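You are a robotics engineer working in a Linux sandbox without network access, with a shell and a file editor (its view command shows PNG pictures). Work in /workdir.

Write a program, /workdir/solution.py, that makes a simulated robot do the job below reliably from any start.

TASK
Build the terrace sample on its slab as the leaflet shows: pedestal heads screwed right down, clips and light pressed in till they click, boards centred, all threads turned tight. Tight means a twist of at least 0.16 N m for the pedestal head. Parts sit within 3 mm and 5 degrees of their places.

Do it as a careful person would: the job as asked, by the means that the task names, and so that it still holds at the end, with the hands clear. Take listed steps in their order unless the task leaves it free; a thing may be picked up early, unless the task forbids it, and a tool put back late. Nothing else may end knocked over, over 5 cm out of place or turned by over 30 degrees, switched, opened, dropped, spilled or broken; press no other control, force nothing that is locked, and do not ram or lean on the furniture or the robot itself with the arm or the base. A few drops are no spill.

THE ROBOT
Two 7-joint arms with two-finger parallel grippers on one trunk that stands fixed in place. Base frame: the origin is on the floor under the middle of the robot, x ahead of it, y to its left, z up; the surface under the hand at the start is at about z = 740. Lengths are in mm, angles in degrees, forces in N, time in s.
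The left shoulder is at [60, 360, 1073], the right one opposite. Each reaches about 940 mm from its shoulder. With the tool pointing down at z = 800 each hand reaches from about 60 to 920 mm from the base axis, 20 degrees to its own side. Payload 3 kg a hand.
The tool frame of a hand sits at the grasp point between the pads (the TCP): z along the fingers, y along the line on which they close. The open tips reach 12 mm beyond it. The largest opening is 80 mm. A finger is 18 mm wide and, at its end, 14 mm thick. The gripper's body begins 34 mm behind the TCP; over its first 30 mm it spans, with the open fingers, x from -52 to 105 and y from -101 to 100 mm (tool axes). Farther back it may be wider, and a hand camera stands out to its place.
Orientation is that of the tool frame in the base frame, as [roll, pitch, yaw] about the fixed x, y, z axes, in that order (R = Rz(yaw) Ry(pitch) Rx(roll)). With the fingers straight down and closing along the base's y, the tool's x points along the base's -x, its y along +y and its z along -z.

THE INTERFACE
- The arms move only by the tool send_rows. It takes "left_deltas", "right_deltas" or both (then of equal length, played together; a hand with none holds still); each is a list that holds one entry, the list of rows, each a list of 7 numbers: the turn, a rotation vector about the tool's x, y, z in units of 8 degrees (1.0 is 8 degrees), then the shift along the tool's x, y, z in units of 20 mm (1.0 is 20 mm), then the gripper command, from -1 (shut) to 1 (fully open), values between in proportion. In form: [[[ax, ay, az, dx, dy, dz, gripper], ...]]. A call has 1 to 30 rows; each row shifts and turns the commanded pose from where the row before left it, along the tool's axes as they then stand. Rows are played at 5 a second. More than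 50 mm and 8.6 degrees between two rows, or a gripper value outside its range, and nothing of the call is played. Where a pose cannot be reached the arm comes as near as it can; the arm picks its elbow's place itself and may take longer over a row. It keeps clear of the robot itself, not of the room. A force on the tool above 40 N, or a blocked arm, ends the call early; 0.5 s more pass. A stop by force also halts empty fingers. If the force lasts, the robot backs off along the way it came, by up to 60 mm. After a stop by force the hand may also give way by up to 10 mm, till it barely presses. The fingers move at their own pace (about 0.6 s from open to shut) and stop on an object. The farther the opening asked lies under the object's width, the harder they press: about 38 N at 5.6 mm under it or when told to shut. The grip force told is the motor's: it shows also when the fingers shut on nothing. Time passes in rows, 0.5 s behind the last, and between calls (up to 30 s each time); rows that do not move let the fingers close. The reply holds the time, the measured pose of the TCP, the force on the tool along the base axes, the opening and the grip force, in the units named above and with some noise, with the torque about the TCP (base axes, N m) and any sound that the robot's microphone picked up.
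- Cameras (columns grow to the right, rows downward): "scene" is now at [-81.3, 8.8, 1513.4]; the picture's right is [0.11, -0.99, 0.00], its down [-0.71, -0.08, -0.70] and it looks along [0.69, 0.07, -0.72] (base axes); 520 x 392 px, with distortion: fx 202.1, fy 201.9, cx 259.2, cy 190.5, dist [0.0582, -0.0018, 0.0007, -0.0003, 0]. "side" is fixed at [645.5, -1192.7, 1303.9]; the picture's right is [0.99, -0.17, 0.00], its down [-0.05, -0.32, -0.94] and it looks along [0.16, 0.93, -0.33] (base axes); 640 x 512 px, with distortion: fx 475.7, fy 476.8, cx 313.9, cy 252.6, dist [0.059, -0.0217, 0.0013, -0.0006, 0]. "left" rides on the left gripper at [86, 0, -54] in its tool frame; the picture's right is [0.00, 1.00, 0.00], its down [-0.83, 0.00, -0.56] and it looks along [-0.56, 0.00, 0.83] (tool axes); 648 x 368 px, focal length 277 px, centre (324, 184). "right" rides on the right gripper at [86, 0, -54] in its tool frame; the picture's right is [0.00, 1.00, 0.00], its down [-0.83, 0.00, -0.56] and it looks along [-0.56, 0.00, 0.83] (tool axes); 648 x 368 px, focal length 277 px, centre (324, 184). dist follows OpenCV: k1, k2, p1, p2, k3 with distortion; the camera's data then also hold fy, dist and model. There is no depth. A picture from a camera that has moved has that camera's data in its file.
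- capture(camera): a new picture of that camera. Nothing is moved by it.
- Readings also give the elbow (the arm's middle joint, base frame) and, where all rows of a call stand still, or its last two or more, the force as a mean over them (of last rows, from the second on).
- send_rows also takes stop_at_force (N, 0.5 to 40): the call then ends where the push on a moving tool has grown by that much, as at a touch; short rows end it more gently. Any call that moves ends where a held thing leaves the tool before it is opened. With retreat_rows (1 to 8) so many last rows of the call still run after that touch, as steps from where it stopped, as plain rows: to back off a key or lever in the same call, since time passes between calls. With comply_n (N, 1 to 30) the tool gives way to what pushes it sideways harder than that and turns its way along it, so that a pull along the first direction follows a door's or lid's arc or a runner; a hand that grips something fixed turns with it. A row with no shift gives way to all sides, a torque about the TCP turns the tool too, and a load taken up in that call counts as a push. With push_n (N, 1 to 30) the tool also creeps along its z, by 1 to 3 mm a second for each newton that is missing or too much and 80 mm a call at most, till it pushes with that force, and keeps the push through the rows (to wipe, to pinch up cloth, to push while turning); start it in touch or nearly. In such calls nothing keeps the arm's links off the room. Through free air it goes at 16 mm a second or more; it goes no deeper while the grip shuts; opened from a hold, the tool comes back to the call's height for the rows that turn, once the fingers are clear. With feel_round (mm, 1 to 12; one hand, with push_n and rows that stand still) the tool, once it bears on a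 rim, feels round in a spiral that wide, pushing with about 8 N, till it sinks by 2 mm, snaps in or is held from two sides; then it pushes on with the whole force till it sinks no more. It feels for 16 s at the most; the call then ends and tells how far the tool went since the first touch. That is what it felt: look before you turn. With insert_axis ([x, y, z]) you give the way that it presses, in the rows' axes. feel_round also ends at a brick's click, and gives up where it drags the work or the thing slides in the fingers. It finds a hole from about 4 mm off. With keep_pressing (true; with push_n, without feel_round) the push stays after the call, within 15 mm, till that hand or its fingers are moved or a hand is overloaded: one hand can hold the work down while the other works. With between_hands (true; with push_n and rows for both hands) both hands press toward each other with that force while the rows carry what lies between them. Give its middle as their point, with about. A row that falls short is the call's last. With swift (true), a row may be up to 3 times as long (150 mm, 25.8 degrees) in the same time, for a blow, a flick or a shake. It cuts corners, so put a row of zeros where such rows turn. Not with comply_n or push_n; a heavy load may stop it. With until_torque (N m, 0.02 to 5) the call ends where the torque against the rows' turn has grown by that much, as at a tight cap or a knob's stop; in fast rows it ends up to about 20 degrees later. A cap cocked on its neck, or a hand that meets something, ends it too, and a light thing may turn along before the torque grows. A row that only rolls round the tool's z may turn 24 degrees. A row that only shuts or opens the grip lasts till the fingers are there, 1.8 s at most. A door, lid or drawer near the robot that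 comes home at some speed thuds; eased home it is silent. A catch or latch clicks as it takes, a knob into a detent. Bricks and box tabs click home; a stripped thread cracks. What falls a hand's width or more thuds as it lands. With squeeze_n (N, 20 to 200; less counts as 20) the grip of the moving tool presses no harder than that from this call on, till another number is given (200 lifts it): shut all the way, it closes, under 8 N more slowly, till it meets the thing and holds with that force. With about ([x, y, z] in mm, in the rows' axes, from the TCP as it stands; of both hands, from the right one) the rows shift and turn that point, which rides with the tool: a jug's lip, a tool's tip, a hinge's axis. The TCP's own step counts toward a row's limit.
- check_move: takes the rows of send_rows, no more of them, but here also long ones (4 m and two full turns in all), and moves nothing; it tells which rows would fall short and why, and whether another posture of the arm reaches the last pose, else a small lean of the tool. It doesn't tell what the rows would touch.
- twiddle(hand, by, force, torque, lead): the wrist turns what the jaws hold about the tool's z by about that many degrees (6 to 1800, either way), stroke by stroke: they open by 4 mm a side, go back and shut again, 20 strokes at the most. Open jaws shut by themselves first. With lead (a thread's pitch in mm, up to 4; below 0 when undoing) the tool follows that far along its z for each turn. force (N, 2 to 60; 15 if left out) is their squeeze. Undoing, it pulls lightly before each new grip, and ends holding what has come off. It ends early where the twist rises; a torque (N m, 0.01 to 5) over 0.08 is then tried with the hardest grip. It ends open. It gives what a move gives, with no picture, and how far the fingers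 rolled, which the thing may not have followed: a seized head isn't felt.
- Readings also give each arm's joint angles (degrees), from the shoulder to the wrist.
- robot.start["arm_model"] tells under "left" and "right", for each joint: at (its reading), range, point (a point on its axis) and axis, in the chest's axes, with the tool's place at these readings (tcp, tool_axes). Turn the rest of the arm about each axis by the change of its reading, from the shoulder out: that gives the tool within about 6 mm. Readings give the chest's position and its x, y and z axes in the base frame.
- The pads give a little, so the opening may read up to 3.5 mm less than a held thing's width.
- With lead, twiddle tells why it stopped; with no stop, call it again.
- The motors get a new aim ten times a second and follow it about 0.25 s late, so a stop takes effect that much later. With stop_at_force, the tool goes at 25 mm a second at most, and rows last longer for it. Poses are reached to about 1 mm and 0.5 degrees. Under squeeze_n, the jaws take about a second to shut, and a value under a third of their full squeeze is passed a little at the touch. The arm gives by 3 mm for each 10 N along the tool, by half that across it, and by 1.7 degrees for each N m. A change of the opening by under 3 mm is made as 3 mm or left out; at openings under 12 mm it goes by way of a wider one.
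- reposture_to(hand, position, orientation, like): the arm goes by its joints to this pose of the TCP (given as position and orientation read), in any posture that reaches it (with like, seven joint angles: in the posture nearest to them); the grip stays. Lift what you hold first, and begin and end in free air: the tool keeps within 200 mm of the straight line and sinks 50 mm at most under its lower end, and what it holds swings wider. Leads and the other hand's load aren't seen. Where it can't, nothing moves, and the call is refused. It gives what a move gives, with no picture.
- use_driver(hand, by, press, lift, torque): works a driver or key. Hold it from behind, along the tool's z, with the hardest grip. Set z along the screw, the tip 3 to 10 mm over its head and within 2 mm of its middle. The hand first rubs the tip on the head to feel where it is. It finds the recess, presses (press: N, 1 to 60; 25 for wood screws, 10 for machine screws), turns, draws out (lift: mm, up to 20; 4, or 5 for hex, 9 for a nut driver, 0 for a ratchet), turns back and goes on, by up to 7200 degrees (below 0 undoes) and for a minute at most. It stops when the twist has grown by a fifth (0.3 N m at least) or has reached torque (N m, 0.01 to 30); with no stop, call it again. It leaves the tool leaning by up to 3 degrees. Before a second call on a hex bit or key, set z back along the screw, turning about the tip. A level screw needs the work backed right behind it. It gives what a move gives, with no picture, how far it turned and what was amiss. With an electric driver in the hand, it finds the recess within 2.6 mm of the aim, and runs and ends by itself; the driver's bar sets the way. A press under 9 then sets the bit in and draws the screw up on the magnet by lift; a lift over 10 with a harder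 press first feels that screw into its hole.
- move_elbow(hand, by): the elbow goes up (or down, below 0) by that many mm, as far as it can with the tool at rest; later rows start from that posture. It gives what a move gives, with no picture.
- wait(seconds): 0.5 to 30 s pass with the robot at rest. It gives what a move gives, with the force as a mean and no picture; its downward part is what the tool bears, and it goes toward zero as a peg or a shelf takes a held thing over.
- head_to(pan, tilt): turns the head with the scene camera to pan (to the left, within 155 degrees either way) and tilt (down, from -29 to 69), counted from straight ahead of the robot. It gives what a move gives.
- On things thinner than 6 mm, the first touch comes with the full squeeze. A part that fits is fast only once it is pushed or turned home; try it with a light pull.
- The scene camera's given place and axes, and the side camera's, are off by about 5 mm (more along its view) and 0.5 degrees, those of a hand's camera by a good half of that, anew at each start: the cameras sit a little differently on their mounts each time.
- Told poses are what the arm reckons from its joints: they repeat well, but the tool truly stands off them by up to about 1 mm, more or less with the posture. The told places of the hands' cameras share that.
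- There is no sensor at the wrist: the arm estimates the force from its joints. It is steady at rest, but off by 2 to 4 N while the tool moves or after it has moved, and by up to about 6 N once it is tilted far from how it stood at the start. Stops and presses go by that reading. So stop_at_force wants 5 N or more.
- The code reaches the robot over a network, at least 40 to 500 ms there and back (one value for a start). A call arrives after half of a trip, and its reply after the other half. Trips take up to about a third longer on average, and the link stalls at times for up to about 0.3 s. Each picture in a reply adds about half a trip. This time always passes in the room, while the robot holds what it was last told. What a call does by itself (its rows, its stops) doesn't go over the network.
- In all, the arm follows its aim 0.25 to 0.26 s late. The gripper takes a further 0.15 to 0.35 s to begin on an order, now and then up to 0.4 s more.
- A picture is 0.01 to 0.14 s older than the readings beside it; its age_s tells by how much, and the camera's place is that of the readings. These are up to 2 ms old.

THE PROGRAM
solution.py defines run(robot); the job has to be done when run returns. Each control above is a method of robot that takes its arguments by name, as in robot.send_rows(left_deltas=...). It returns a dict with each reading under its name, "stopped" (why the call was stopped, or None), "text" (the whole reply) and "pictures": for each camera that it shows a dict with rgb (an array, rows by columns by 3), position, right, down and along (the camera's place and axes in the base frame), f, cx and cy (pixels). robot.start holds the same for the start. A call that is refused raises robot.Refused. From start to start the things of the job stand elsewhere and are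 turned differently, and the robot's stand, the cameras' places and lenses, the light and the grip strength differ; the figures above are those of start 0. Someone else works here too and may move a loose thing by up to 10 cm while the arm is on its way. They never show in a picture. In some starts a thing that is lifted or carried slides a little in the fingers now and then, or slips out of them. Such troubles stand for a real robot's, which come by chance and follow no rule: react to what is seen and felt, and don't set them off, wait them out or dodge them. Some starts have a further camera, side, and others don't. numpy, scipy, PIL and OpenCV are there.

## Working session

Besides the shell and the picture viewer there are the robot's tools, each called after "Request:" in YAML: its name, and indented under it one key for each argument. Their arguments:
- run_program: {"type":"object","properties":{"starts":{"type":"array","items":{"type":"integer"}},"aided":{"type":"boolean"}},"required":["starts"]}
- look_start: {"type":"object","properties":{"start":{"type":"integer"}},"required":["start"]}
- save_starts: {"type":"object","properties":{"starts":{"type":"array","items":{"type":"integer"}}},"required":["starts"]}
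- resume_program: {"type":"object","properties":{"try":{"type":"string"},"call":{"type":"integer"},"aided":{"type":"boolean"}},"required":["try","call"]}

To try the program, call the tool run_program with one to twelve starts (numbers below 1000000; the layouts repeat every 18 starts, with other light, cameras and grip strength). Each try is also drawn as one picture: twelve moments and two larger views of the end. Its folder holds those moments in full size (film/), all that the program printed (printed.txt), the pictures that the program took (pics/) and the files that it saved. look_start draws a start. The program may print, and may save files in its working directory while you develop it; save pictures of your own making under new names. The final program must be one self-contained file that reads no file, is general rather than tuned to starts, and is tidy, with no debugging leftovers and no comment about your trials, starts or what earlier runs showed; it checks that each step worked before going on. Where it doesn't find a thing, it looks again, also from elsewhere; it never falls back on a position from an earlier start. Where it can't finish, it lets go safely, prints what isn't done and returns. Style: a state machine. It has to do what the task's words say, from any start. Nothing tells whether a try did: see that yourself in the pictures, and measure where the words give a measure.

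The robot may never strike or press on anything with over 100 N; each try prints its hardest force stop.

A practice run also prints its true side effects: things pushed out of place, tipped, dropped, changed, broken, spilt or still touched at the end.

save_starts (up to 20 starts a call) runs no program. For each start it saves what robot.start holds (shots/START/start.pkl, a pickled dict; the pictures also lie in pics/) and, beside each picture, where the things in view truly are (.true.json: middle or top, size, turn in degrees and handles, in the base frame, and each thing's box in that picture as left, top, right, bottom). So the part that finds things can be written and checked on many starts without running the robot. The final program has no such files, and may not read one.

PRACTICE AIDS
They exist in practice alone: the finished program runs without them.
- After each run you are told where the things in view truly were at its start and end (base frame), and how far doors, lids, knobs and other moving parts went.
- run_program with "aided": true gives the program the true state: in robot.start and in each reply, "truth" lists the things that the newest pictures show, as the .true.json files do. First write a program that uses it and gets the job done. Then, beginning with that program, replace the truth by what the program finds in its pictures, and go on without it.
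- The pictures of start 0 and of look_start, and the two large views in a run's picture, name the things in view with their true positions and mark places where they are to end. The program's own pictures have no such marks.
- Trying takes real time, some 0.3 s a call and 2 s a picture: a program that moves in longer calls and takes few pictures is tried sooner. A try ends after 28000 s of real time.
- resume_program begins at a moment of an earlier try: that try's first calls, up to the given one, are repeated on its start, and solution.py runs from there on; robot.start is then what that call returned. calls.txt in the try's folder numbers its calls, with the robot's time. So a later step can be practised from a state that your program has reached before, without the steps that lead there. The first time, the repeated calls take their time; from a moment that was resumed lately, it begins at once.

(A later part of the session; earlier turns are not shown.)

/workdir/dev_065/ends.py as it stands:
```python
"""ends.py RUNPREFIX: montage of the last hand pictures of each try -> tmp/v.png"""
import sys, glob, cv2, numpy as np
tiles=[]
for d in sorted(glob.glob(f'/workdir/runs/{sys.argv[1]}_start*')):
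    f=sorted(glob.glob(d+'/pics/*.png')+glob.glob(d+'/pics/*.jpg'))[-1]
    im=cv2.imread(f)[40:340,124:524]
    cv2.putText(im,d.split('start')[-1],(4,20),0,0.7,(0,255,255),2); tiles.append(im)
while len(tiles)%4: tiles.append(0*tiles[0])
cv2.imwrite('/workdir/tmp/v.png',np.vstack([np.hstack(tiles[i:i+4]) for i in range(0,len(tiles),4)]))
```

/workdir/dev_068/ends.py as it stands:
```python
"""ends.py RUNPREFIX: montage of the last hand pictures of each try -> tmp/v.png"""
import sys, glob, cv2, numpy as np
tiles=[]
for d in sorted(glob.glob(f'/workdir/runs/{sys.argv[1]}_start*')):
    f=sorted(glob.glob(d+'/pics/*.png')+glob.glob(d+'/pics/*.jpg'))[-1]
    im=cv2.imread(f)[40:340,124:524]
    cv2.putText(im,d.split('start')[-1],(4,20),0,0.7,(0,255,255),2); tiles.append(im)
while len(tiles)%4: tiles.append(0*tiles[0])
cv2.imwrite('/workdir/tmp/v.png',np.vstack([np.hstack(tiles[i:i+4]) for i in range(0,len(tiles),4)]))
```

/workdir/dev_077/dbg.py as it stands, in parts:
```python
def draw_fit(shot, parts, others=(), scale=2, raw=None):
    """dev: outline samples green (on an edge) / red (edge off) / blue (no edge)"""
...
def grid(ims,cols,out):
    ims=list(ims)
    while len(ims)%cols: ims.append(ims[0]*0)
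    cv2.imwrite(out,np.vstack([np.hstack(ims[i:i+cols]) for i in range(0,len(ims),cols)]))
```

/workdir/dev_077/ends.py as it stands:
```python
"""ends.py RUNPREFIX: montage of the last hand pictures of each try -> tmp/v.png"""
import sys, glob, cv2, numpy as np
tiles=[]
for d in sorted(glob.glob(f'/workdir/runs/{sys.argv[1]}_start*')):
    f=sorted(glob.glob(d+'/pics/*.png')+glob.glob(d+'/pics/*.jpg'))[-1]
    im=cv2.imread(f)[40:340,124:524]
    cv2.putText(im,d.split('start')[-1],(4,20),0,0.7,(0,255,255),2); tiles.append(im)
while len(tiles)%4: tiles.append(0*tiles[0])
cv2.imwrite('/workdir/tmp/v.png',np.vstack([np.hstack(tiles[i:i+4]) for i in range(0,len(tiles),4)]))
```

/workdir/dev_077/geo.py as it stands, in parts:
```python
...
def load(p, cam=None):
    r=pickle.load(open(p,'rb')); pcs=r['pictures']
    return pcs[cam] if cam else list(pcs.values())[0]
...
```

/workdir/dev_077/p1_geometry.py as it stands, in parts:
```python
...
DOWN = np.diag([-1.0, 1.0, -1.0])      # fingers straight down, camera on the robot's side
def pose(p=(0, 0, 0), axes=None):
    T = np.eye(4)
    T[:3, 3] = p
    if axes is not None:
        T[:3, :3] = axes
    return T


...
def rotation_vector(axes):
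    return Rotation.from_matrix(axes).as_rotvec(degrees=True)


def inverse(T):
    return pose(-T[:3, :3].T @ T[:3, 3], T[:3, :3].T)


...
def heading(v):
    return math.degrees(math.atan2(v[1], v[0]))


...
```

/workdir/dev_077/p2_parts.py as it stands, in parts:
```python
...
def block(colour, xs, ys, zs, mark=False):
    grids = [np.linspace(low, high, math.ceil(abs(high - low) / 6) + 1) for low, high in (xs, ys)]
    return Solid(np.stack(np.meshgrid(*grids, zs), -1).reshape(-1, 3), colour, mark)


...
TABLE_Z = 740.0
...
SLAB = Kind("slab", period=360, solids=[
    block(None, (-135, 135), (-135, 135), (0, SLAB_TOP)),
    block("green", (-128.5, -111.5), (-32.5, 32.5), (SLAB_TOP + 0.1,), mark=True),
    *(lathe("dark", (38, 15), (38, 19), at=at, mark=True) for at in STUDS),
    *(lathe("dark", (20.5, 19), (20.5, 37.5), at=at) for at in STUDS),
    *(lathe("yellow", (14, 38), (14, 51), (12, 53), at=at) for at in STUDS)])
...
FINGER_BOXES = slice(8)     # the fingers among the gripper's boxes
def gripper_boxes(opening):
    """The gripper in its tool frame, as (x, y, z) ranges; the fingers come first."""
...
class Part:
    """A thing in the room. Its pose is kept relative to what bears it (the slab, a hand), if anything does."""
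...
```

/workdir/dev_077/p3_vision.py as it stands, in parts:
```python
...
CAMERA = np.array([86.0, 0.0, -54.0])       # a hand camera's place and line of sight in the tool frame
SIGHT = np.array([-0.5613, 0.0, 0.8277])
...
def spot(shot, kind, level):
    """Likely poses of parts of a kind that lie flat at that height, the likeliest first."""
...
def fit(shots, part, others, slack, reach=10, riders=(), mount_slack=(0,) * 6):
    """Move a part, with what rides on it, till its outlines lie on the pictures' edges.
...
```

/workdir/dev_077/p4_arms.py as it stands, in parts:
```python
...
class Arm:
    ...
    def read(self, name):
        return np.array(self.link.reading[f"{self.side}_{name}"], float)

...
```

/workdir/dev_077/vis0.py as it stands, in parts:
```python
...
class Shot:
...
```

Request:
run_program:
  starts: [298,299,300,301,302,303,304,305,306,307,308,309]

```text
start 298: the program ran to its end; ended at 1126 s after 608 calls; force stops 0; side effects: none; picture: runs/077_start298/film.png
truly, at the start (base frame, mm): pedestal slab middle [741.0, 61.0, 766.0], turned -90.0 degrees; joist pad middle [714.0, -294.0, 744.0], turned -119.0 degrees; joist pad middle [672.0, -397.0, 744.0], turned -99.0 degrees; joist pad middle [792.0, -296.0, 744.0], turned -94.0 degrees; joist pad middle [757.0, -364.0, 744.0], turned -92.0 degrees; aluminium joist middle [903.0, 398.0, 752.0], turned -22.0 degrees; aluminium joist middle [863.0, -245.0, 752.0], turned -3.0 degrees; reeded teak board middle [584.0, 403.0, 750.0], turned -88.0 degrees; drilled teak board middle [764.0, 342.0, 750.0], turned -88.0 degrees; reeded teak board middle [671.0, 341.0, 750.0], turned -93.0 degrees; pedestal head middle [700.0, -125.0, 766.0], turned -84.0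 degrees; pedestal head middle [702.0, -206.0, 766.0], turned -101.0 degrees; pedestal head middle [795.0, -144.0, 766.0], turned -89.0 degrees; pedestal head middle [776.0, -221.0, 766.0], turned -88.0 degrees; board clip middle [588.0, -127.0, 754.0], turned -93.0 degrees; board clip middle [586.0, -175.0, 754.0], turned -93.0 degrees
truly, at the end (base frame, mm): pedestal slab middle [722.0, 62.0, 766.0], turned -91.0 degrees; joist pad middle [635.0, 143.0, 807.0], turned -90.0 degrees; joist pad middle [808.0, -19.0, 807.0], turned -69.0 degrees; joist pad middle [811.0, 140.0, 807.0], turned -49.0 degrees; joist pad middle [632.0, -16.0, 807.0], turned -48.0 degrees; aluminium joist middle [723.0, 141.0, 823.0], turned -91.0 degrees; aluminium joist middle [720.0, -17.0, 823.0], turned -91.0 degrees; reeded teak board middle [655.0, 63.0, 846.0], turned -91.0 degrees; drilled teak board middle [721.0, 62.0, 846.0], turned -91.0 degrees; reeded teak board middle [787.0, 60.0, 846.0], turned -91.0 degrees; pedestal head middle [636.0, 144.0, 804.0], turned -102.0 degrees; pedestal head middle [809.0, -20.0, 804.0], turned -77.0 degrees; pedestal head middle [633.0, -16.0, 804.0], turned -62.0 degrees; pedestal head middle [812.0, 140.0, 804.0], turned -57.0 degrees; board clip middle [789.0, 140.0, 837.0], turned -77.0 degrees; board clip middle [723.0, 141.0, 837.0], turned -76.0 degrees
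SIGHT: the head isn't where it was

start 299: the program ran to its end; ended at 994 s after 610 calls; force stops 2, the hardest at 40 N; side effects: none; picture: runs/077_start299/film.png
truly, at the start (base frame, mm): pedestal slab middle [744.0, 55.0, 766.0], turned -93.0 degrees; joist pad middle [696.0, -276.0, 744.0], turned -91.0 degrees; joist pad middle [643.0, -363.0, 744.0], turned -100.0 degrees; joist pad middle [715.0, -336.0, 744.0], turned -93.0 degrees; joist pad middle [782.0, -392.0, 744.0], turned -102.0 degrees; aluminium joist middle [852.0, 416.0, 752.0], turned -9.0 degrees; aluminium joist middle [855.0, -252.0, 752.0], turned 4.0 degrees; reeded teak board middle [570.0, 384.0, 750.0], turned -90.0 degrees; drilled teak board middle [763.0, 349.0, 750.0], turned -90.0 degrees; reeded teak board middle [661.0, 358.0, 750.0], turned -96.0 degrees; pedestal head middle [690.0, -134.0, 766.0], turned -99.0 degrees; pedestal head middle [709.0, -210.0, 766.0], turned -87.0 degrees; pedestal head middle [780.0, -143.0, 766.0], turned -84.0 degrees; pedestal head middle [785.0, -213.0, 766.0], turned -90.0 degrees; board clip middle [574.0, -134.0, 754.0], turned -96.0 degrees; board clip middle [569.0, -182.0, 754.0], turned -96.0 degrees
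truly, at the end (base frame, mm): pedestal slab middle [724.0, 51.0, 766.0], turned -94.0 degrees; joist pad middle [817.0, 124.0, 807.0], turned -79.0 degrees; joist pad middle [629.0, -22.0, 807.0], turned -44.0 degrees; joist pad middle [642.0, 137.0, 807.0], turned -52.0 degrees; joist pad middle [805.0, -35.0, 807.0], turned -76.0 degrees; aluminium joist middle [729.0, 130.0, 823.0], turned 86.0 degrees; aluminium joist middle [717.0, -28.0, 823.0], turned -94.0 degrees; reeded teak board middle [788.0, 47.0, 846.0], turned -94.0 degrees; drilled teak board middle [723.0, 51.0, 846.0], turned -94.0 degrees; reeded teak board middle [657.0, 57.0, 846.0], turned -94.0 degrees; pedestal head middle [817.0, 124.0, 804.0], turned -71.0 degrees; pedestal head middle [806.0, -35.0, 804.0], turned -62.0 degrees; pedestal head middle [642.0, 138.0, 804.0], turned -53.0 degrees; pedestal head middle [630.0, -22.0, 804.0], turned -45.0 degrees; marker light middle [723.0, 51.0, 858.0], turned -71.0 degrees; clip holder middle [589.0, -217.0, 746.0], turned -96.0 degrees
PRESS: the left arm was stopped: stopped in row 2 (left hand): the force on the tool passed its limit at 40 N (the readings are from after the stop); the commanded pose is now the measured one
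RETURN_SLAB: the left arm was stopped: stopped in row 9 (left hand): the force on the tool passed its limit at 40 N (the readings are from after the stop); the commanded pose is now the measured one

start 300: the program ran to its end; ended at 443 s after 186 calls; force stops 0; side effects: none; picture: runs/077_start300/film.png
truly, at the start (base frame, mm): pedestal slab middle [708.0, 80.0, 766.0], turned -90.0 degrees; joist pad middle [710.0, -301.0, 744.0], turned -92.0 degrees; joist pad middle [673.0, -395.0, 744.0], turned -59.0 degrees; joist pad middle [796.0, -289.0, 744.0], turned -81.0 degrees; joist pad middle [814.0, -389.0, 744.0], turned -103.0 degrees; aluminium joist middle [837.0, 334.0, 752.0], turned 1.0 degrees; aluminium joist middle [898.0, -222.0, 752.0], turned 10.0 degrees; reeded teak board middle [586.0, 417.0, 750.0], turned -95.0 degrees; drilled teak board middle [759.0, 401.0, 750.0], turned -87.0 degrees; reeded teak board middle [675.0, 380.0, 750.0], turned -90.0 degrees; pedestal head middle [710.0, -113.0, 766.0], turned -86.0 degrees; pedestal head middle [711.0, -185.0, 766.0], turned -92.0 degrees; pedestal head middle [783.0, -132.0, 766.0], turned -84.0 degrees; pedestal head middle [819.0, -222.0, 766.0], turned -90.0 degrees; board clip middle [594.0, -143.0, 754.0], turned -94.0 degrees; board clip middle [590.0, -191.0, 754.0], turned -94.0 degrees
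truly, at the end (base frame, mm): pedestal slab middle [708.0, 80.0, 766.0], turned -90.0 degrees; joist pad middle [710.0, -301.0, 744.0], turned -92.0 degrees; joist pad middle [673.0, -395.0, 744.0], turned -59.0 degrees; joist pad middle [796.0, -289.0, 744.0], turned -81.0 degrees; joist pad middle [814.0, -389.0, 744.0], turned -103.0 degrees; aluminium joist middle [837.0, 334.0, 752.0], turned 1.0 degrees; aluminium joist middle [898.0, -222.0, 752.0], turned 10.0 degrees; reeded teak board middle [586.0, 417.0, 750.0], turned -95.0 degrees; drilled teak board middle [759.0, 401.0, 750.0], turned -87.0 degrees; reeded teak board middle [675.0, 380.0, 750.0], turned -90.0 degrees; pedestal head middle [710.0, -113.0, 766.0], turned -86.0 degrees; pedestal head middle [711.0, -185.0, 766.0], turned -92.0 degrees; pedestal head middle [783.0, -132.0, 766.0], turned -84.0 degrees; pedestal head middle [819.0, -222.0, 766.0], turned -90.0 degrees; board clip middle [594.0, -143.0, 754.0], turned -94.0 degrees; board clip middle [590.0, -191.0, 754.0], turned -94.0 degrees
CALIBRATE: the views of the slab don't agree
CALIBRATE: the views of the slab don't agree
CALIBRATE: the views of the slab don't agree
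CALIBRATE: the views of the slab don't agree
CALIBRATE: the views of the slab don't agree
CALIBRATE: the views of the slab don't agree
CALIBRATE: the views of the slab don't agree
CALIBRATE: the views of the slab don't agree
CALIBRATE: the views of the slab don't agree
CALIBRATE: the views of the slab don't agree
CALIBRATE: the views of the slab don't agree
CALIBRATE: the views of the slab don't agree
CALIBRATE: the views of the slab don't agree
CALIBRATE: the views of the slab don't agree
Not done: head, head, head, head, pad, pad, pad, pad, joist, joist, clip, clip, clip, clip, clip, clip, board, board, drilled board, light

start 301: the program ran to its end; ended at 1122 s after 599 calls; force stops 0; side effects: none; picture: runs/077_start301/film.png
truly, at the start (base frame, mm): pedestal slab middle [734.0, 69.0, 766.0], turned -84.0 degrees; joist pad middle [712.0, -292.0, 744.0], turned -94.0 degrees; joist pad middle [656.0, -386.0, 744.0], turned -123.0 degrees; joist pad middle [775.0, -284.0, 744.0], turned -89.0 degrees; joist pad middle [777.0, -356.0, 744.0], turned -112.0 degrees; aluminium joist middle [878.0, 374.0, 752.0], turned 0.0 degrees; aluminium joist middle [876.0, -267.0, 752.0], turned 16.0 degrees; reeded teak board middle [596.0, 398.0, 750.0], turned -85.0 degrees; drilled teak board middle [804.0, 363.0, 750.0], turned -95.0 degrees; reeded teak board middle [710.0, 401.0, 750.0], turned -94.0 degrees; pedestal head middle [717.0, -144.0, 766.0], turned -91.0 degrees; pedestal head middle [693.0, -219.0, 766.0], turned -92.0 degrees; pedestal head middle [788.0, -140.0, 766.0], turned -89.0 degrees; pedestal head middle [785.0, -213.0, 766.0], turned -90.0 degrees; board clip middle [580.0, -142.0, 754.0], turned -91.0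 degrees; board clip middle [579.0, -190.0, 754.0], turned -91.0 degrees
truly, at the end (base frame, mm): pedestal slab middle [713.0, 71.0, 766.0], turned -87.0 degrees; joist pad middle [621.0, 146.0, 807.0], turned -61.0 degrees; joist pad middle [805.0, -4.0, 807.0], turned -72.0 degrees; joist pad middle [629.0, -13.0, 807.0], turned -79.0 degrees; aluminium joist middle [708.0, 150.0, 823.0], turned 93.0 degrees; aluminium joist middle [716.0, -8.0, 823.0], turned -87.0 degrees; reeded teak board middle [778.0, 75.0, 846.0], turned -87.0 degrees; drilled teak board middle [712.0, 71.0, 846.0], turned -87.0 degrees; reeded teak board middle [647.0, 68.0, 846.0], turned -87.0 degrees; pedestal head middle [805.0, -4.0, 804.0], turned -60.0 degrees; pedestal head middle [630.0, -13.0, 804.0], turned -60.0 degrees; pedestal head middle [621.0, 147.0, 804.0], turned -56.0 degrees; marker light middle [712.0, 71.0, 858.0], turned -76.0 degrees; clip holder middle [602.0, -223.0, 746.0], turned -91.0 degrees

start 302: the program ran to its end; ended at 1229 s after 610 calls; force stops 0; side effects: none; picture: runs/077_start302/film.png
truly, at the start (base frame, mm): pedestal slab middle [742.0, 54.0, 766.0], turned -92.0 degrees; joist pad middle [696.0, -280.0, 744.0], turned -87.0 degrees; joist pad middle [645.0, -391.0, 744.0], turned -86.0 degrees; joist pad middle [784.0, -299.0, 744.0], turned -87.0 degrees; joist pad middle [815.0, -406.0, 744.0], turned -98.0 degrees; aluminium joist middle [837.0, 334.0, 752.0], turned -1.0 degrees; aluminium joist middle [887.0, -251.0, 752.0], turned -11.0 degrees; reeded teak board middle [578.0, 396.0, 750.0], turned -90.0 degrees; drilled teak board middle [765.0, 371.0, 750.0], turned -92.0 degrees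; reeded teak board middle [653.0, 341.0, 750.0], turned -90.0 degrees; pedestal head middle [706.0, -138.0, 766.0], turned -76.0 degrees; pedestal head middle [693.0, -213.0, 766.0], turned -94.0 degrees; pedestal head middle [790.0, -131.0, 766.0], turned -99.0 degrees; pedestal head middle [776.0, -220.0, 766.0], turned -81.0 degrees; board clip middle [554.0, -138.0, 754.0], turned -80.0 degrees; board clip middle [562.0, -186.0, 754.0], turned -80.0 degrees
truly, at the end (base frame, mm): pedestal slab middle [726.0, 56.0, 766.0], turned -91.0 degrees; joist pad middle [640.0, 137.0, 807.0], turned -50.0 degrees; joist pad middle [635.0, -22.0, 807.0], turned -58.0 degrees; joist pad middle [811.0, -26.0, 807.0], turned -68.0 degrees; aluminium joist middle [728.0, 135.0, 823.0], turned 89.0 degrees; aluminium joist middle [723.0, -23.0, 823.0], turned -91.0 degrees; reeded teak board middle [791.0, 55.0, 846.0], turned -92.0 degrees; drilled teak board middle [725.0, 56.0, 846.0], turned -91.0 degrees; reeded teak board middle [659.0, 57.0, 846.0], turned -92.0 degrees; pedestal head middle [640.0, 138.0, 804.0], turned -54.0 degrees; pedestal head middle [636.0, -22.0, 804.0], turned -73.0 degrees; pedestal head middle [812.0, -27.0, 804.0], turned -48.0 degrees; marker light middle [725.0, 56.0, 858.0], turned -51.0 degrees; clip holder middle [592.0, -214.0, 746.0], turned -80.0 degrees
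CARRY: the drilled board left the fingers

start 303: the program ran to its end; ended at 1124 s after 577 calls; force stops 0; side effects: none; picture: runs/077_start303/film.png
truly, at the start (base frame, mm): pedestal slab middle [748.0, 60.0, 766.0], turned -87.0 degrees; joist pad middle [697.0, -296.0, 744.0], turned -113.0 degrees; joist pad middle [680.0, -396.0, 744.0], turned -116.0 degrees; joist pad middle [796.0, -280.0, 744.0], turned -91.0 degrees; joist pad middle [782.0, -349.0, 744.0], turned -54.0 degrees; aluminium joist middle [865.0, 399.0, 752.0], turned 8.0 degrees; aluminium joist middle [884.0, -267.0, 752.0], turned 12.0 degrees; reeded teak board middle [583.0, 390.0, 750.0], turned -87.0 degrees; drilled teak board middle [772.0, 367.0, 750.0], turned -95.0 degrees; reeded teak board middle [676.0, 385.0, 750.0], turned -85.0 degrees; pedestal head middle [710.0, -131.0, 766.0], turned -79.0 degrees; pedestal head middle [705.0, -223.0, 766.0], turned -98.0 degrees; pedestal head middle [786.0, -125.0, 766.0], turned -90.0 degrees; pedestal head middle [791.0, -214.0, 766.0], turned -93.0 degrees; board clip middle [564.0, -120.0, 754.0], turned -89.0 degrees; board clip middle [565.0, -168.0, 754.0], turned -89.0 degrees
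truly, at the end (base frame, mm): pedestal slab middle [728.0, 62.0, 766.0], turned -88.0 degrees; joist pad middle [638.0, 138.0, 807.0], turned -81.0 degrees; joist pad middle [814.0, 144.0, 807.0], turned -84.0 degrees; joist pad middle [818.0, -15.0, 807.0], turned -73.0 degrees; joist pad middle [642.0, -21.0, 807.0], turned -23.0 degrees; aluminium joist middle [725.0, 141.0, 823.0], turned 92.0 degrees; aluminium joist middle [730.0, -17.0, 823.0], turned -88.0 degrees; reeded teak board middle [661.0, 60.0, 846.0], turned -88.0 degrees; drilled teak board middle [727.0, 62.0, 846.0], turned -88.0 degrees; reeded teak board middle [793.0, 65.0, 846.0], turned -88.0 degrees; pedestal head middle [814.0, 144.0, 804.0], turned -64.0 degrees; pedestal head middle [638.0, 139.0, 804.0], turned -57.0 degrees; pedestal head middle [643.0, -21.0, 804.0], turned -70.0 degrees; pedestal head middle [819.0, -16.0, 804.0], turned -58.0 degrees; board clip middle [659.0, 139.0, 837.0], turned -70.0 degrees; board clip middle [725.0, 141.0, 837.0], turned -72.0 degrees

start 304: the program ran to its end; ended at 1066 s after 622 calls; force stops 0; side effects: none; picture: runs/077_start304/film.png
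truly, at the start (base frame, mm): pedestal slab middle [739.0, 55.0, 766.0], turned -88.0 degrees; joist pad middle [702.0, -295.0, 744.0], turned -92.0 degrees; joist pad middle [695.0, -390.0, 744.0], turned -111.0 degrees; joist pad middle [762.0, -289.0, 744.0], turned -77.0 degrees; joist pad middle [781.0, -399.0, 744.0], turned -77.0 degrees; aluminium joist middle [864.0, 410.0, 752.0], turned 5.0 degrees; aluminium joist middle [849.0, -255.0, 752.0], turned -1.0 degrees; reeded teak board middle [589.0, 402.0, 750.0], turned -98.0 degrees; drilled teak board middle [758.0, 333.0, 750.0], turned -92.0 degrees; reeded teak board middle [680.0, 365.0, 750.0], turned -90.0 degrees; pedestal head middle [702.0, -130.0, 766.0], turned -90.0 degrees; pedestal head middle [702.0, -213.0, 766.0], turned -90.0 degrees; pedestal head middle [772.0, -137.0, 766.0], turned -88.0 degrees; pedestal head middle [782.0, -215.0, 766.0], turned -91.0 degrees; board clip middle [585.0, -151.0, 754.0], turned -99.0 degrees; board clip middle [578.0, -198.0, 754.0], turned -99.0 degrees
truly, at the end (base frame, mm): pedestal slab middle [717.0, 57.0, 766.0], turned -89.0 degrees; joist pad middle [630.0, -24.0, 807.0], turned -74.0 degrees; joist pad middle [805.0, -22.0, 807.0], turned -84.0 degrees; joist pad middle [628.0, 135.0, 807.0], turned -46.0 degrees; joist pad middle [803.0, 137.0, 807.0], turned -46.0 degrees; aluminium joist middle [715.0, 136.0, 823.0], turned 91.0 degrees; aluminium joist middle [717.0, -23.0, 823.0], turned -89.0 degrees; reeded teak board middle [782.0, 59.0, 846.0], turned -89.0 degrees; drilled teak board middle [716.0, 56.0, 846.0], turned -89.0 degrees; reeded teak board middle [650.0, 55.0, 846.0], turned -89.0 degrees; pedestal head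 middle [804.0, 138.0, 804.0], turned -76.0 degrees; pedestal head middle [806.0, -22.0, 804.0], turned -65.0 degrees; pedestal head middle [628.0, 135.0, 804.0], turned -57.0 degrees; pedestal head middle [630.0, -25.0, 804.0], turned -65.0 degrees; board clip middle [781.0, 137.0, 837.0], turned -83.0 degrees; board clip middle [715.0, 136.0, 837.0], turned -83.0 degrees
CARRY: the joist left the fingers
LOWER: the light doesn't go into its place

start 305: the program ran to its end; ended at 1240 s after 703 calls; force stops 2, the hardest at 48 N; side effects: none; picture: runs/077_start305/film.png
truly, at the start (base frame, mm): pedestal slab middle [746.0, 76.0, 766.0], turned -94.0 degrees; joist pad middle [714.0, -293.0, 744.0], turned -90.0 degrees; joist pad middle [706.0, -363.0, 744.0], turned -105.0 degrees; joist pad middle [790.0, -288.0, 744.0], turned -87.0 degrees; joist pad middle [869.0, -357.0, 744.0], turned -69.0 degrees; aluminium joist middle [861.0, 377.0, 752.0], turned 3.0 degrees; aluminium joist middle [859.0, -211.0, 752.0], turned -5.0 degrees; reeded teak board middle [591.0, 408.0, 750.0], turned -93.0 degrees; drilled teak board middle [769.0, 378.0, 750.0], turned -88.0 degrees; reeded teak board middle [680.0, 365.0, 750.0], turned -90.0 degrees; pedestal head middle [638.0, -120.0, 766.0], turned -95.0 degrees; pedestal head middle [701.0, -218.0, 766.0], turned -77.0 degrees; pedestal head middle [781.0, -130.0, 766.0], turned -104.0 degrees; pedestal head middle [785.0, -213.0, 766.0], turned -90.0 degrees; board clip middle [576.0, -190.0, 754.0], turned -91.0 degrees; board clip middle [575.0, -238.0, 754.0], turned -91.0 degrees
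truly, at the end (base frame, mm): pedestal slab middle [727.0, 73.0, 766.0], turned -95.0 degrees; joist pad middle [807.0, -14.0, 807.0], turned -80.0 degrees; joist pad middle [646.0, 159.0, 807.0], turned -50.0 degrees; joist pad middle [821.0, 145.0, 807.0], turned -47.0 degrees; joist pad middle [632.0, 1.0, 807.0], turned 16.0 degrees; aluminium joist middle [733.0, 152.0, 823.0], turned 85.0 degrees; aluminium joist middle [720.0, -6.0, 823.0], turned -95.0 degrees; reeded teak board middle [792.0, 67.0, 846.0], turned -95.0 degrees; drilled teak board middle [726.0, 73.0, 846.0], turned -95.0 degrees; reeded teak board middle [661.0, 78.0, 846.0], turned -95.0 degrees; pedestal head middle [821.0, 145.0, 804.0], turned -59.0 degrees; pedestal head middle [646.0, 160.0, 804.0], turned -27.0 degrees; pedestal head middle [633.0, 0.0, 804.0], turned -77.0 degrees; pedestal head middle [808.0, -14.0, 804.0], turned -48.0 degrees; marker light middle [726.0, 73.0, 858.0], turned -49.0 degrees; clip holder middle [597.0, -270.0, 746.0], turned -91.0 degrees
PRESS: the left arm was stopped: stopped in row 1 (left hand): the force on the tool passed its limit at 40 N (the readings are from after the stop); the commanded pose is now the measured one
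PRESS: the left arm was stopped: stopped in row 1 (left hand): the force on the tool passed its limit at 48 N (the readings are from after the stop); the commanded pose is now the measured one
CHECK: the clip isn't at its place
GRASP: the board has been moved

start 306: the program ran to its end; ended at 914 s after 576 calls; force stops 0; side effects: none; picture: runs/077_start306/film.png
truly, at the start (base frame, mm): pedestal slab middle [715.0, 59.0, 766.0], turned -94.0 degrees; joist pad middle [710.0, -287.0, 744.0], turned -82.0 degrees; joist pad middle [723.0, -404.0, 744.0], turned -89.0 degrees; joist pad middle [784.0, -301.0, 744.0], turned -86.0 degrees; joist pad middle [799.0, -401.0, 744.0], turned -116.0 degrees; aluminium joist middle [851.0, 347.0, 752.0], turned 4.0 degrees; aluminium joist middle [893.0, -253.0, 752.0], turned 15.0 degrees; reeded teak board middle [590.0, 362.0, 750.0], turned -90.0 degrees; drilled teak board middle [772.0, 385.0, 750.0], turned -88.0 degrees; reeded teak board middle [682.0, 361.0, 750.0], turned -96.0 degrees; pedestal head middle [704.0, -135.0, 766.0], turned -83.0 degrees; pedestal head middle [703.0, -211.0, 766.0], turned -85.0 degrees; pedestal head middle [791.0, -140.0, 766.0], turned -85.0 degrees; pedestal head middle [785.0, -213.0, 766.0], turned -90.0 degrees; board clip middle [563.0, -150.0, 754.0], turned -80.0 degrees; board clip middle [571.0, -197.0, 754.0], turned -80.0 degrees
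truly, at the end (base frame, mm): pedestal slab middle [689.0, 59.0, 766.0], turned -95.0 degrees; joist pad middle [783.0, 132.0, 807.0], turned -41.0 degrees; joist pad middle [770.0, -28.0, 807.0], turned -64.0 degrees; joist pad middle [595.0, -14.0, 807.0], turned -60.0 degrees; joist pad middle [607.0, 146.0, 807.0], turned -76.0 degrees; aluminium joist middle [696.0, 140.0, 823.0], turned 85.0 degrees; aluminium joist middle [683.0, -21.0, 823.0], turned -95.0 degrees; reeded teak board middle [755.0, 54.0, 846.0], turned -95.0 degrees; drilled teak board middle [689.0, 59.0, 846.0], turned -95.0 degrees; reeded teak board middle [624.0, 65.0, 846.0], turned -94.0 degrees; pedestal head middle [783.0, 132.0, 804.0], turned -44.0 degrees; pedestal head middle [608.0, 146.0, 804.0], turned -47.0 degrees; pedestal head middle [595.0, -13.0, 804.0], turned -61.0 degrees; pedestal head middle [770.0, -28.0, 804.0], turned -68.0 degrees; board clip middle [696.0, 140.0, 837.0], turned -55.0 degrees; board clip middle [630.0, 145.0, 837.0], turned -39.0 degrees

start 307: the program ran to its end; ended at 992 s after 598 calls; force stops 0; side effects: none; picture: runs/077_start307/film.png
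truly, at the start (base frame, mm): pedestal slab middle [718.0, 64.0, 766.0], turned -92.0 degrees; joist pad middle [705.0, -290.0, 744.0], turned -90.0 degrees; joist pad middle [709.0, -371.0, 744.0], turned -94.0 degrees; joist pad middle [767.0, -300.0, 744.0], turned -90.0 degrees; joist pad middle [799.0, -408.0, 744.0], turned -88.0 degrees; aluminium joist middle [852.0, 325.0, 752.0], turned -3.0 degrees; aluminium joist middle [895.0, -266.0, 752.0], turned -13.0 degrees; reeded teak board middle [601.0, 379.0, 750.0], turned -88.0 degrees; drilled teak board middle [779.0, 372.0, 750.0], turned -92.0 degrees; reeded teak board middle [686.0, 390.0, 750.0], turned -90.0 degrees; pedestal head middle [714.0, -133.0, 766.0], turned -92.0 degrees; pedestal head middle [710.0, -219.0, 766.0], turned -88.0 degrees; pedestal head middle [790.0, -140.0, 766.0], turned -95.0 degrees; pedestal head middle [785.0, -213.0, 766.0], turned -90.0 degrees; board clip middle [589.0, -177.0, 754.0], turned -102.0 degrees; board clip middle [579.0, -224.0, 754.0], turned -102.0 degrees
truly, at the end (base frame, mm): pedestal slab middle [700.0, 65.0, 766.0], turned -92.0 degrees; joist pad middle [791.0, 141.0, 807.0], turned -31.0 degrees; joist pad middle [615.0, 148.0, 807.0], turned -51.0 degrees; joist pad middle [608.0, -12.0, 807.0], turned -62.0 degrees; joist pad middle [784.0, -19.0, 807.0], turned -68.0 degrees; aluminium joist middle [703.0, 144.0, 823.0], turned 88.0 degrees; aluminium joist middle [696.0, -14.0, 823.0], turned -92.0 degrees; reeded teak board middle [765.0, 62.0, 846.0], turned -92.0 degrees; drilled teak board middle [699.0, 64.0, 846.0], turned -92.0 degrees; reeded teak board middle [634.0, 68.0, 846.0], turned -92.0 degrees; pedestal head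 middle [792.0, 141.0, 804.0], turned -47.0 degrees; pedestal head middle [616.0, 148.0, 804.0], turned -44.0 degrees; pedestal head middle [609.0, -12.0, 804.0], turned -71.0 degrees; pedestal head middle [785.0, -19.0, 804.0], turned -66.0 degrees; board clip middle [769.0, 142.0, 837.0], turned -74.0 degrees; board clip middle [703.0, 144.0, 837.0], turned -57.0 degrees
SIGHT: the head isn't where it was
CARRY: the pad left the fingers

start 308: the program ran to its end; ended at 972 s after 569 calls; force stops 0; side effects: none; picture: runs/077_start308/film.png
truly, at the start (base frame, mm): pedestal slab middle [736.0, 66.0, 766.0], turned -87.0 degrees; joist pad middle [706.0, -294.0, 744.0], turned -79.0 degrees; joist pad middle [661.0, -375.0, 744.0], turned -97.0 degrees; joist pad middle [777.0, -294.0, 744.0], turned -115.0 degrees; joist pad middle [812.0, -383.0, 744.0], turned -81.0 degrees; aluminium joist middle [855.0, 420.0, 752.0], turned 11.0 degrees; aluminium joist middle [855.0, -225.0, 752.0], turned -2.0 degrees; reeded teak board middle [594.0, 373.0, 750.0], turned -92.0 degrees; drilled teak board middle [769.0, 377.0, 750.0], turned -90.0 degrees; reeded teak board middle [680.0, 396.0, 750.0], turned -92.0 degrees; pedestal head middle [712.0, -117.0, 766.0], turned -92.0 degrees; pedestal head middle [708.0, -194.0, 766.0], turned -94.0 degrees; pedestal head middle [785.0, -130.0, 766.0], turned -90.0 degrees; pedestal head middle [783.0, -208.0, 766.0], turned -93.0 degrees; board clip middle [583.0, -144.0, 754.0], turned -87.0 degrees; board clip middle [586.0, -192.0, 754.0], turned -87.0 degrees
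truly, at the end (base frame, mm): pedestal slab middle [717.0, 66.0, 766.0], turned -89.0 degrees; joist pad middle [629.0, 144.0, 807.0], turned -48.0 degrees; joist pad middle [806.0, -13.0, 807.0], turned -66.0 degrees; joist pad middle [630.0, -15.0, 807.0], turned -99.0 degrees; aluminium joist middle [716.0, 145.0, 823.0], turned 91.0 degrees; aluminium joist middle [718.0, -13.0, 823.0], turned -89.0 degrees; reeded teak board middle [782.0, 67.0, 846.0], turned -89.0 degrees; drilled teak board middle [716.0, 66.0, 846.0], turned -89.0 degrees; reeded teak board middle [651.0, 65.0, 846.0], turned -89.0 degrees; pedestal head middle [804.0, 147.0, 804.0], turned -61.0 degrees; pedestal head middle [628.0, 145.0, 804.0], turned -53.0 degrees; pedestal head middle [630.0, -15.0, 804.0], turned -74.0 degrees; pedestal head middle [806.0, -13.0, 804.0], turned -64.0 degrees; marker light middle [716.0, 66.0, 858.0], turned -56.0 degrees; clip holder middle [612.0, -223.0, 746.0], turned -87.0 degrees

start 309: the program ran to its end; ended at 902 s after 566 calls; force stops 0; side effects: none; picture: runs/077_start309/film.png
truly, at the start (base frame, mm): pedestal slab middle [708.0, 61.0, 766.0], turned -91.0 degrees; joist pad middle [715.0, -288.0, 744.0], turned -83.0 degrees; joist pad middle [706.0, -366.0, 744.0], turned -97.0 degrees; joist pad middle [790.0, -297.0, 744.0], turned -87.0 degrees; joist pad middle [795.0, -371.0, 744.0], turned -82.0 degrees; aluminium joist middle [868.0, 398.0, 752.0], turned 2.0 degrees; aluminium joist middle [893.0, -237.0, 752.0], turned 11.0 degrees; reeded teak board middle [577.0, 337.0, 750.0], turned -92.0 degrees; drilled teak board middle [765.0, 377.0, 750.0], turned -84.0 degrees; reeded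 teak board middle [667.0, 411.0, 750.0], turned -90.0 degrees; pedestal head middle [711.0, -122.0, 766.0], turned -81.0 degrees; pedestal head middle [706.0, -200.0, 766.0], turned -79.0 degrees; pedestal head middle [808.0, -119.0, 766.0], turned -93.0 degrees; pedestal head middle [783.0, -215.0, 766.0], turned -105.0 degrees; board clip middle [576.0, -168.0, 754.0], turned -95.0 degrees; board clip middle [571.0, -216.0, 754.0], turned -95.0 degrees
truly, at the end (base frame, mm): pedestal slab middle [683.0, 61.0, 766.0], turned -92.0 degrees; joist pad middle [774.0, 138.0, 807.0], turned -40.0 degrees; joist pad middle [598.0, 144.0, 807.0], turned -54.0 degrees; joist pad middle [591.0, -15.0, 807.0], turned -59.0 degrees; joist pad middle [767.0, -22.0, 807.0], turned -54.0 degrees; aluminium joist middle [687.0, 141.0, 823.0], turned 87.0 degrees; aluminium joist middle [680.0, -18.0, 823.0], turned -92.0 degrees; reeded teak board middle [749.0, 59.0, 846.0], turned -93.0 degrees; drilled teak board middle [684.0, 61.0, 846.0], turned -92.0 degrees; reeded teak board middle [617.0, 64.0, 846.0], turned -93.0 degrees; pedestal head middle [774.0, 138.0, 804.0], turned -40.0 degrees; pedestal head middle [598.0, 145.0, 804.0], turned -31.0 degrees; pedestal head middle [592.0, -15.0, 804.0], turned -156.0 degrees; pedestal head middle [768.0, -22.0, 804.0], turned -76.0 degrees; board clip middle [621.0, 144.0, 837.0], turned -68.0 degrees; marker light middle [684.0, 61.0, 858.0], turned -69.0 degrees
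```

```bash
cd /workdir && python3 dev/ends.py 077; cat dev/picload.py; ls runs/077_start300/pics | head -30 | tr '\n' ' '; ls runs/077_start300/pics | wc -l
```

```text
exec(open('/workdir/dev/jobload.py').read())
import json
def shot_of(run,name,arm,width):
    j=json.load(open(f'/workdir/runs/{run}/pics/{name}.json')); j['rgb']=cv2.imread(f'/workdir/runs/{run}/pics/{name}.png')[...,::-1]
    shot=Shot(j,arm.mount)
    fingers = [block(None, xs, ys, -zs) for xs, ys, zs in gripper_boxes(width)[FINGER_BOXES]]
    shot.tool=shot.told @ inverse(arm.camera_seat)
    shot.fingers = [(fingers, shot.tool @ pose(axes=DOWN))]
    return shot
def draw(shot,parts,others):
    im=np.uint8(np.clip(shot.rgb*170,0,255))[...,::-1]; im=cv2.resize(im,None,fx=1.2,fy=1.2)
    for c,p,px,n in visible_outlines(shot,shot.camera,[(q.kind.solids,q.pose) for q in parts],[(q.kind.solids,q.pose) for q in others]):
        for u in px: cv2.circle(im,tuple(np.int32(u*1.2+.5)),1,(0,255,0),-1)
    return im
000_left.json 000_left.png 000_right.json 000_right.png 000_scene.json 000_scene.png 000_side.json 000_side.png 004_right.json 004_right.png 008_left.json 008_left.png 011_left.json 011_left.png 013_left.json 013_left.png 020_right.json 020_right.png 024_left.json 024_left.png 027_left.json 027_left.png 029_left.json 029_left.png 036_right.json 036_right.png 040_left.json 040_left.png 043_left.json 043_left.png 120
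```

View /workdir/tmp/v.png

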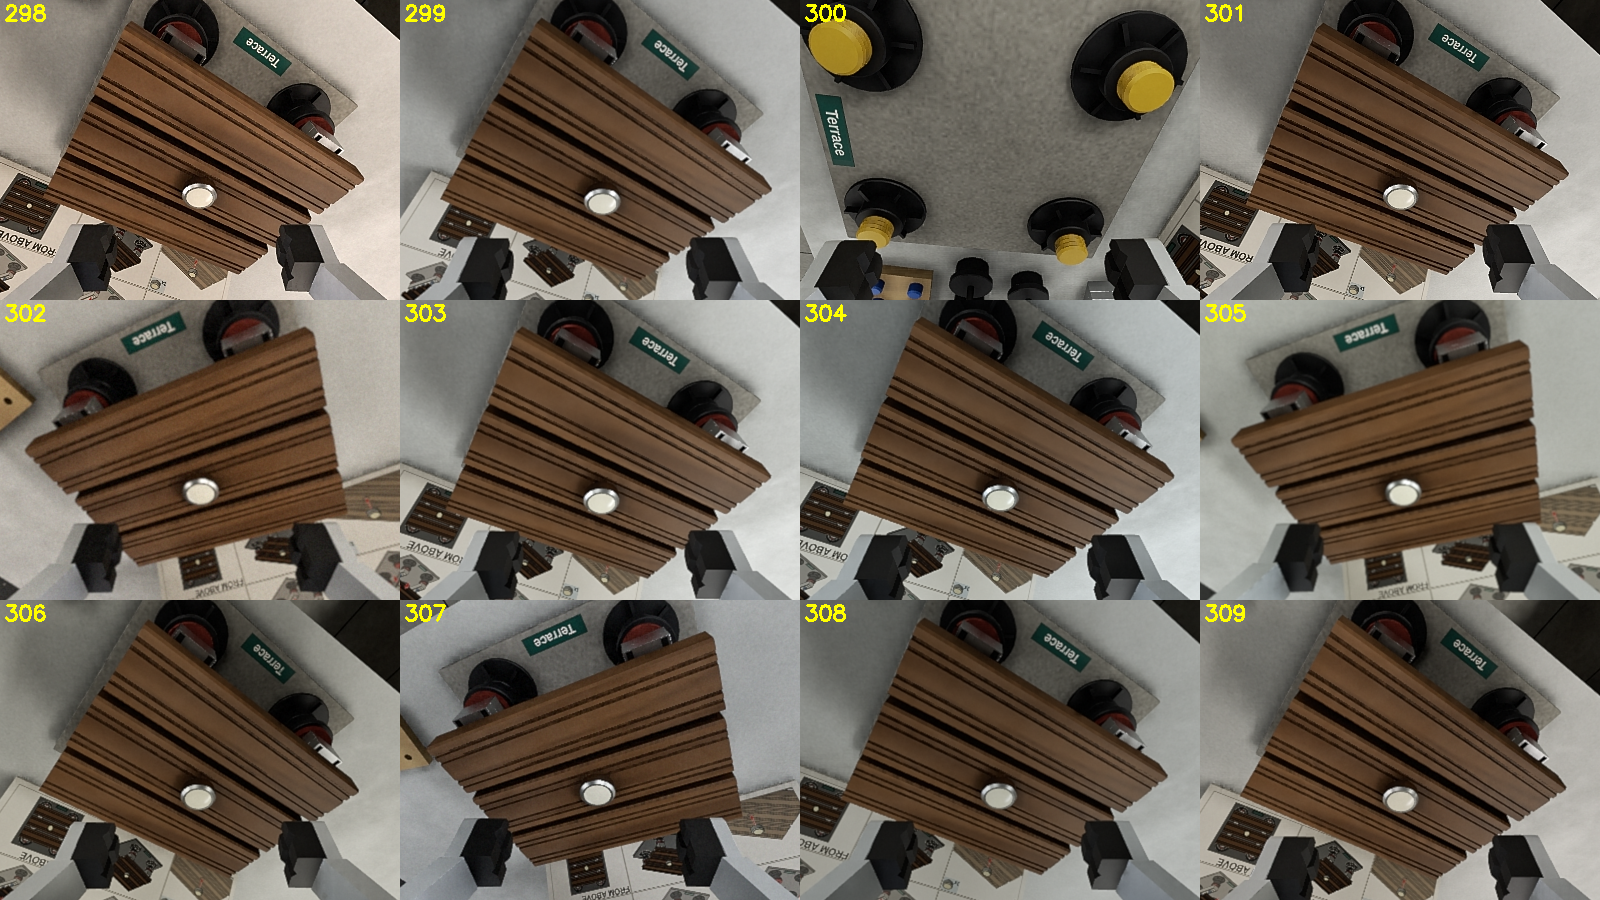

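```bash
cd /workdir && cat > dev/calib.py <<'E'
exec(open('/workdir/dev/replay.py').read())
import json, os
SEAT = pose(CAMERA, np.column_stack([(0,1,0), np.cross(SIGHT,(0,1,0)), SIGHT]))
def pic(path, width=80, mount=np.eye(4)):
    j=json.load(open(path[:-4]+'.json')); j['rgb']=cv2.imread(path)[...,::-1]
    shot=Shot(j,mount); shot.tool=shot.told @ inverse(SEAT)
    shot.fingers=[([block(None, xs, ys, -zs) for xs, ys, zs in gripper_boxes(width)[FINGER_BOXES]], shot.tool @ pose(axes=DOWN))]
    return shot
E
cat > tmp/t6.py <<'E'
exec(open('/workdir/dev/calib.py').read())
d='/workdir/runs/077_start300/pics/'
ims=[]
for n in ('000_left','000_right','004_right'):
    shot=pic(d+n+'.png')
    for place in spot(shot,SLAB,TABLE_Z)[:2]:
        r=fit([shot],Part(SLAB,place),[],(8,8,.5,0,0,3)); print(n,place[:3,3],heading(place[:,0]),r.pose[:3,3],heading(r.pose[:,0]),r.count,r.expected,r.lengthwise)
        if r.good and r.count>60: slab=r.part; break
ims.append(draw_fit(shot,[slab],scale=1))
shots=[pic(d+n+'.png') for n in ('008_left','011_left','013_left')]
r=fit(shots,slab,[],(8,8,.6,0,0,2),12,mount_slack=(3,3,4,.6,.6,.6)); print(r.pose[:3,3],heading(r.pose[:,0]),r.share,r.mount[:3,3],rotation_vector(r.mount[:3,:3]))
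for s in shots: s.camera=s.camera@r.mount; ims.append(draw_fit(s,[r.part],scale=1))
grid(ims,2,'/workdir/tmp/v.png')
E
python3 tmp/t6.py
```

```text
000_left [710.  74. 740.] 0.0 [709.5  75.2 740.7] -0.07495593916113871 185 373 0.556910569105691
000_left [470.  74. 740.] -180.0 [469.1  74.3 740.2] 179.49670811567685 49 170 0.3904761904761905
004_right [716.  86. 740.] -3.0000000000000004 [716.9  91.6 740.5] -1.1255389124182529 94 133 0.5774647887323944
[714.8  83.  740.5] -0.7136548668052376 0.15699922660479504 [-0.9  2.   3. ] [0.3 0.3 0.1]
```

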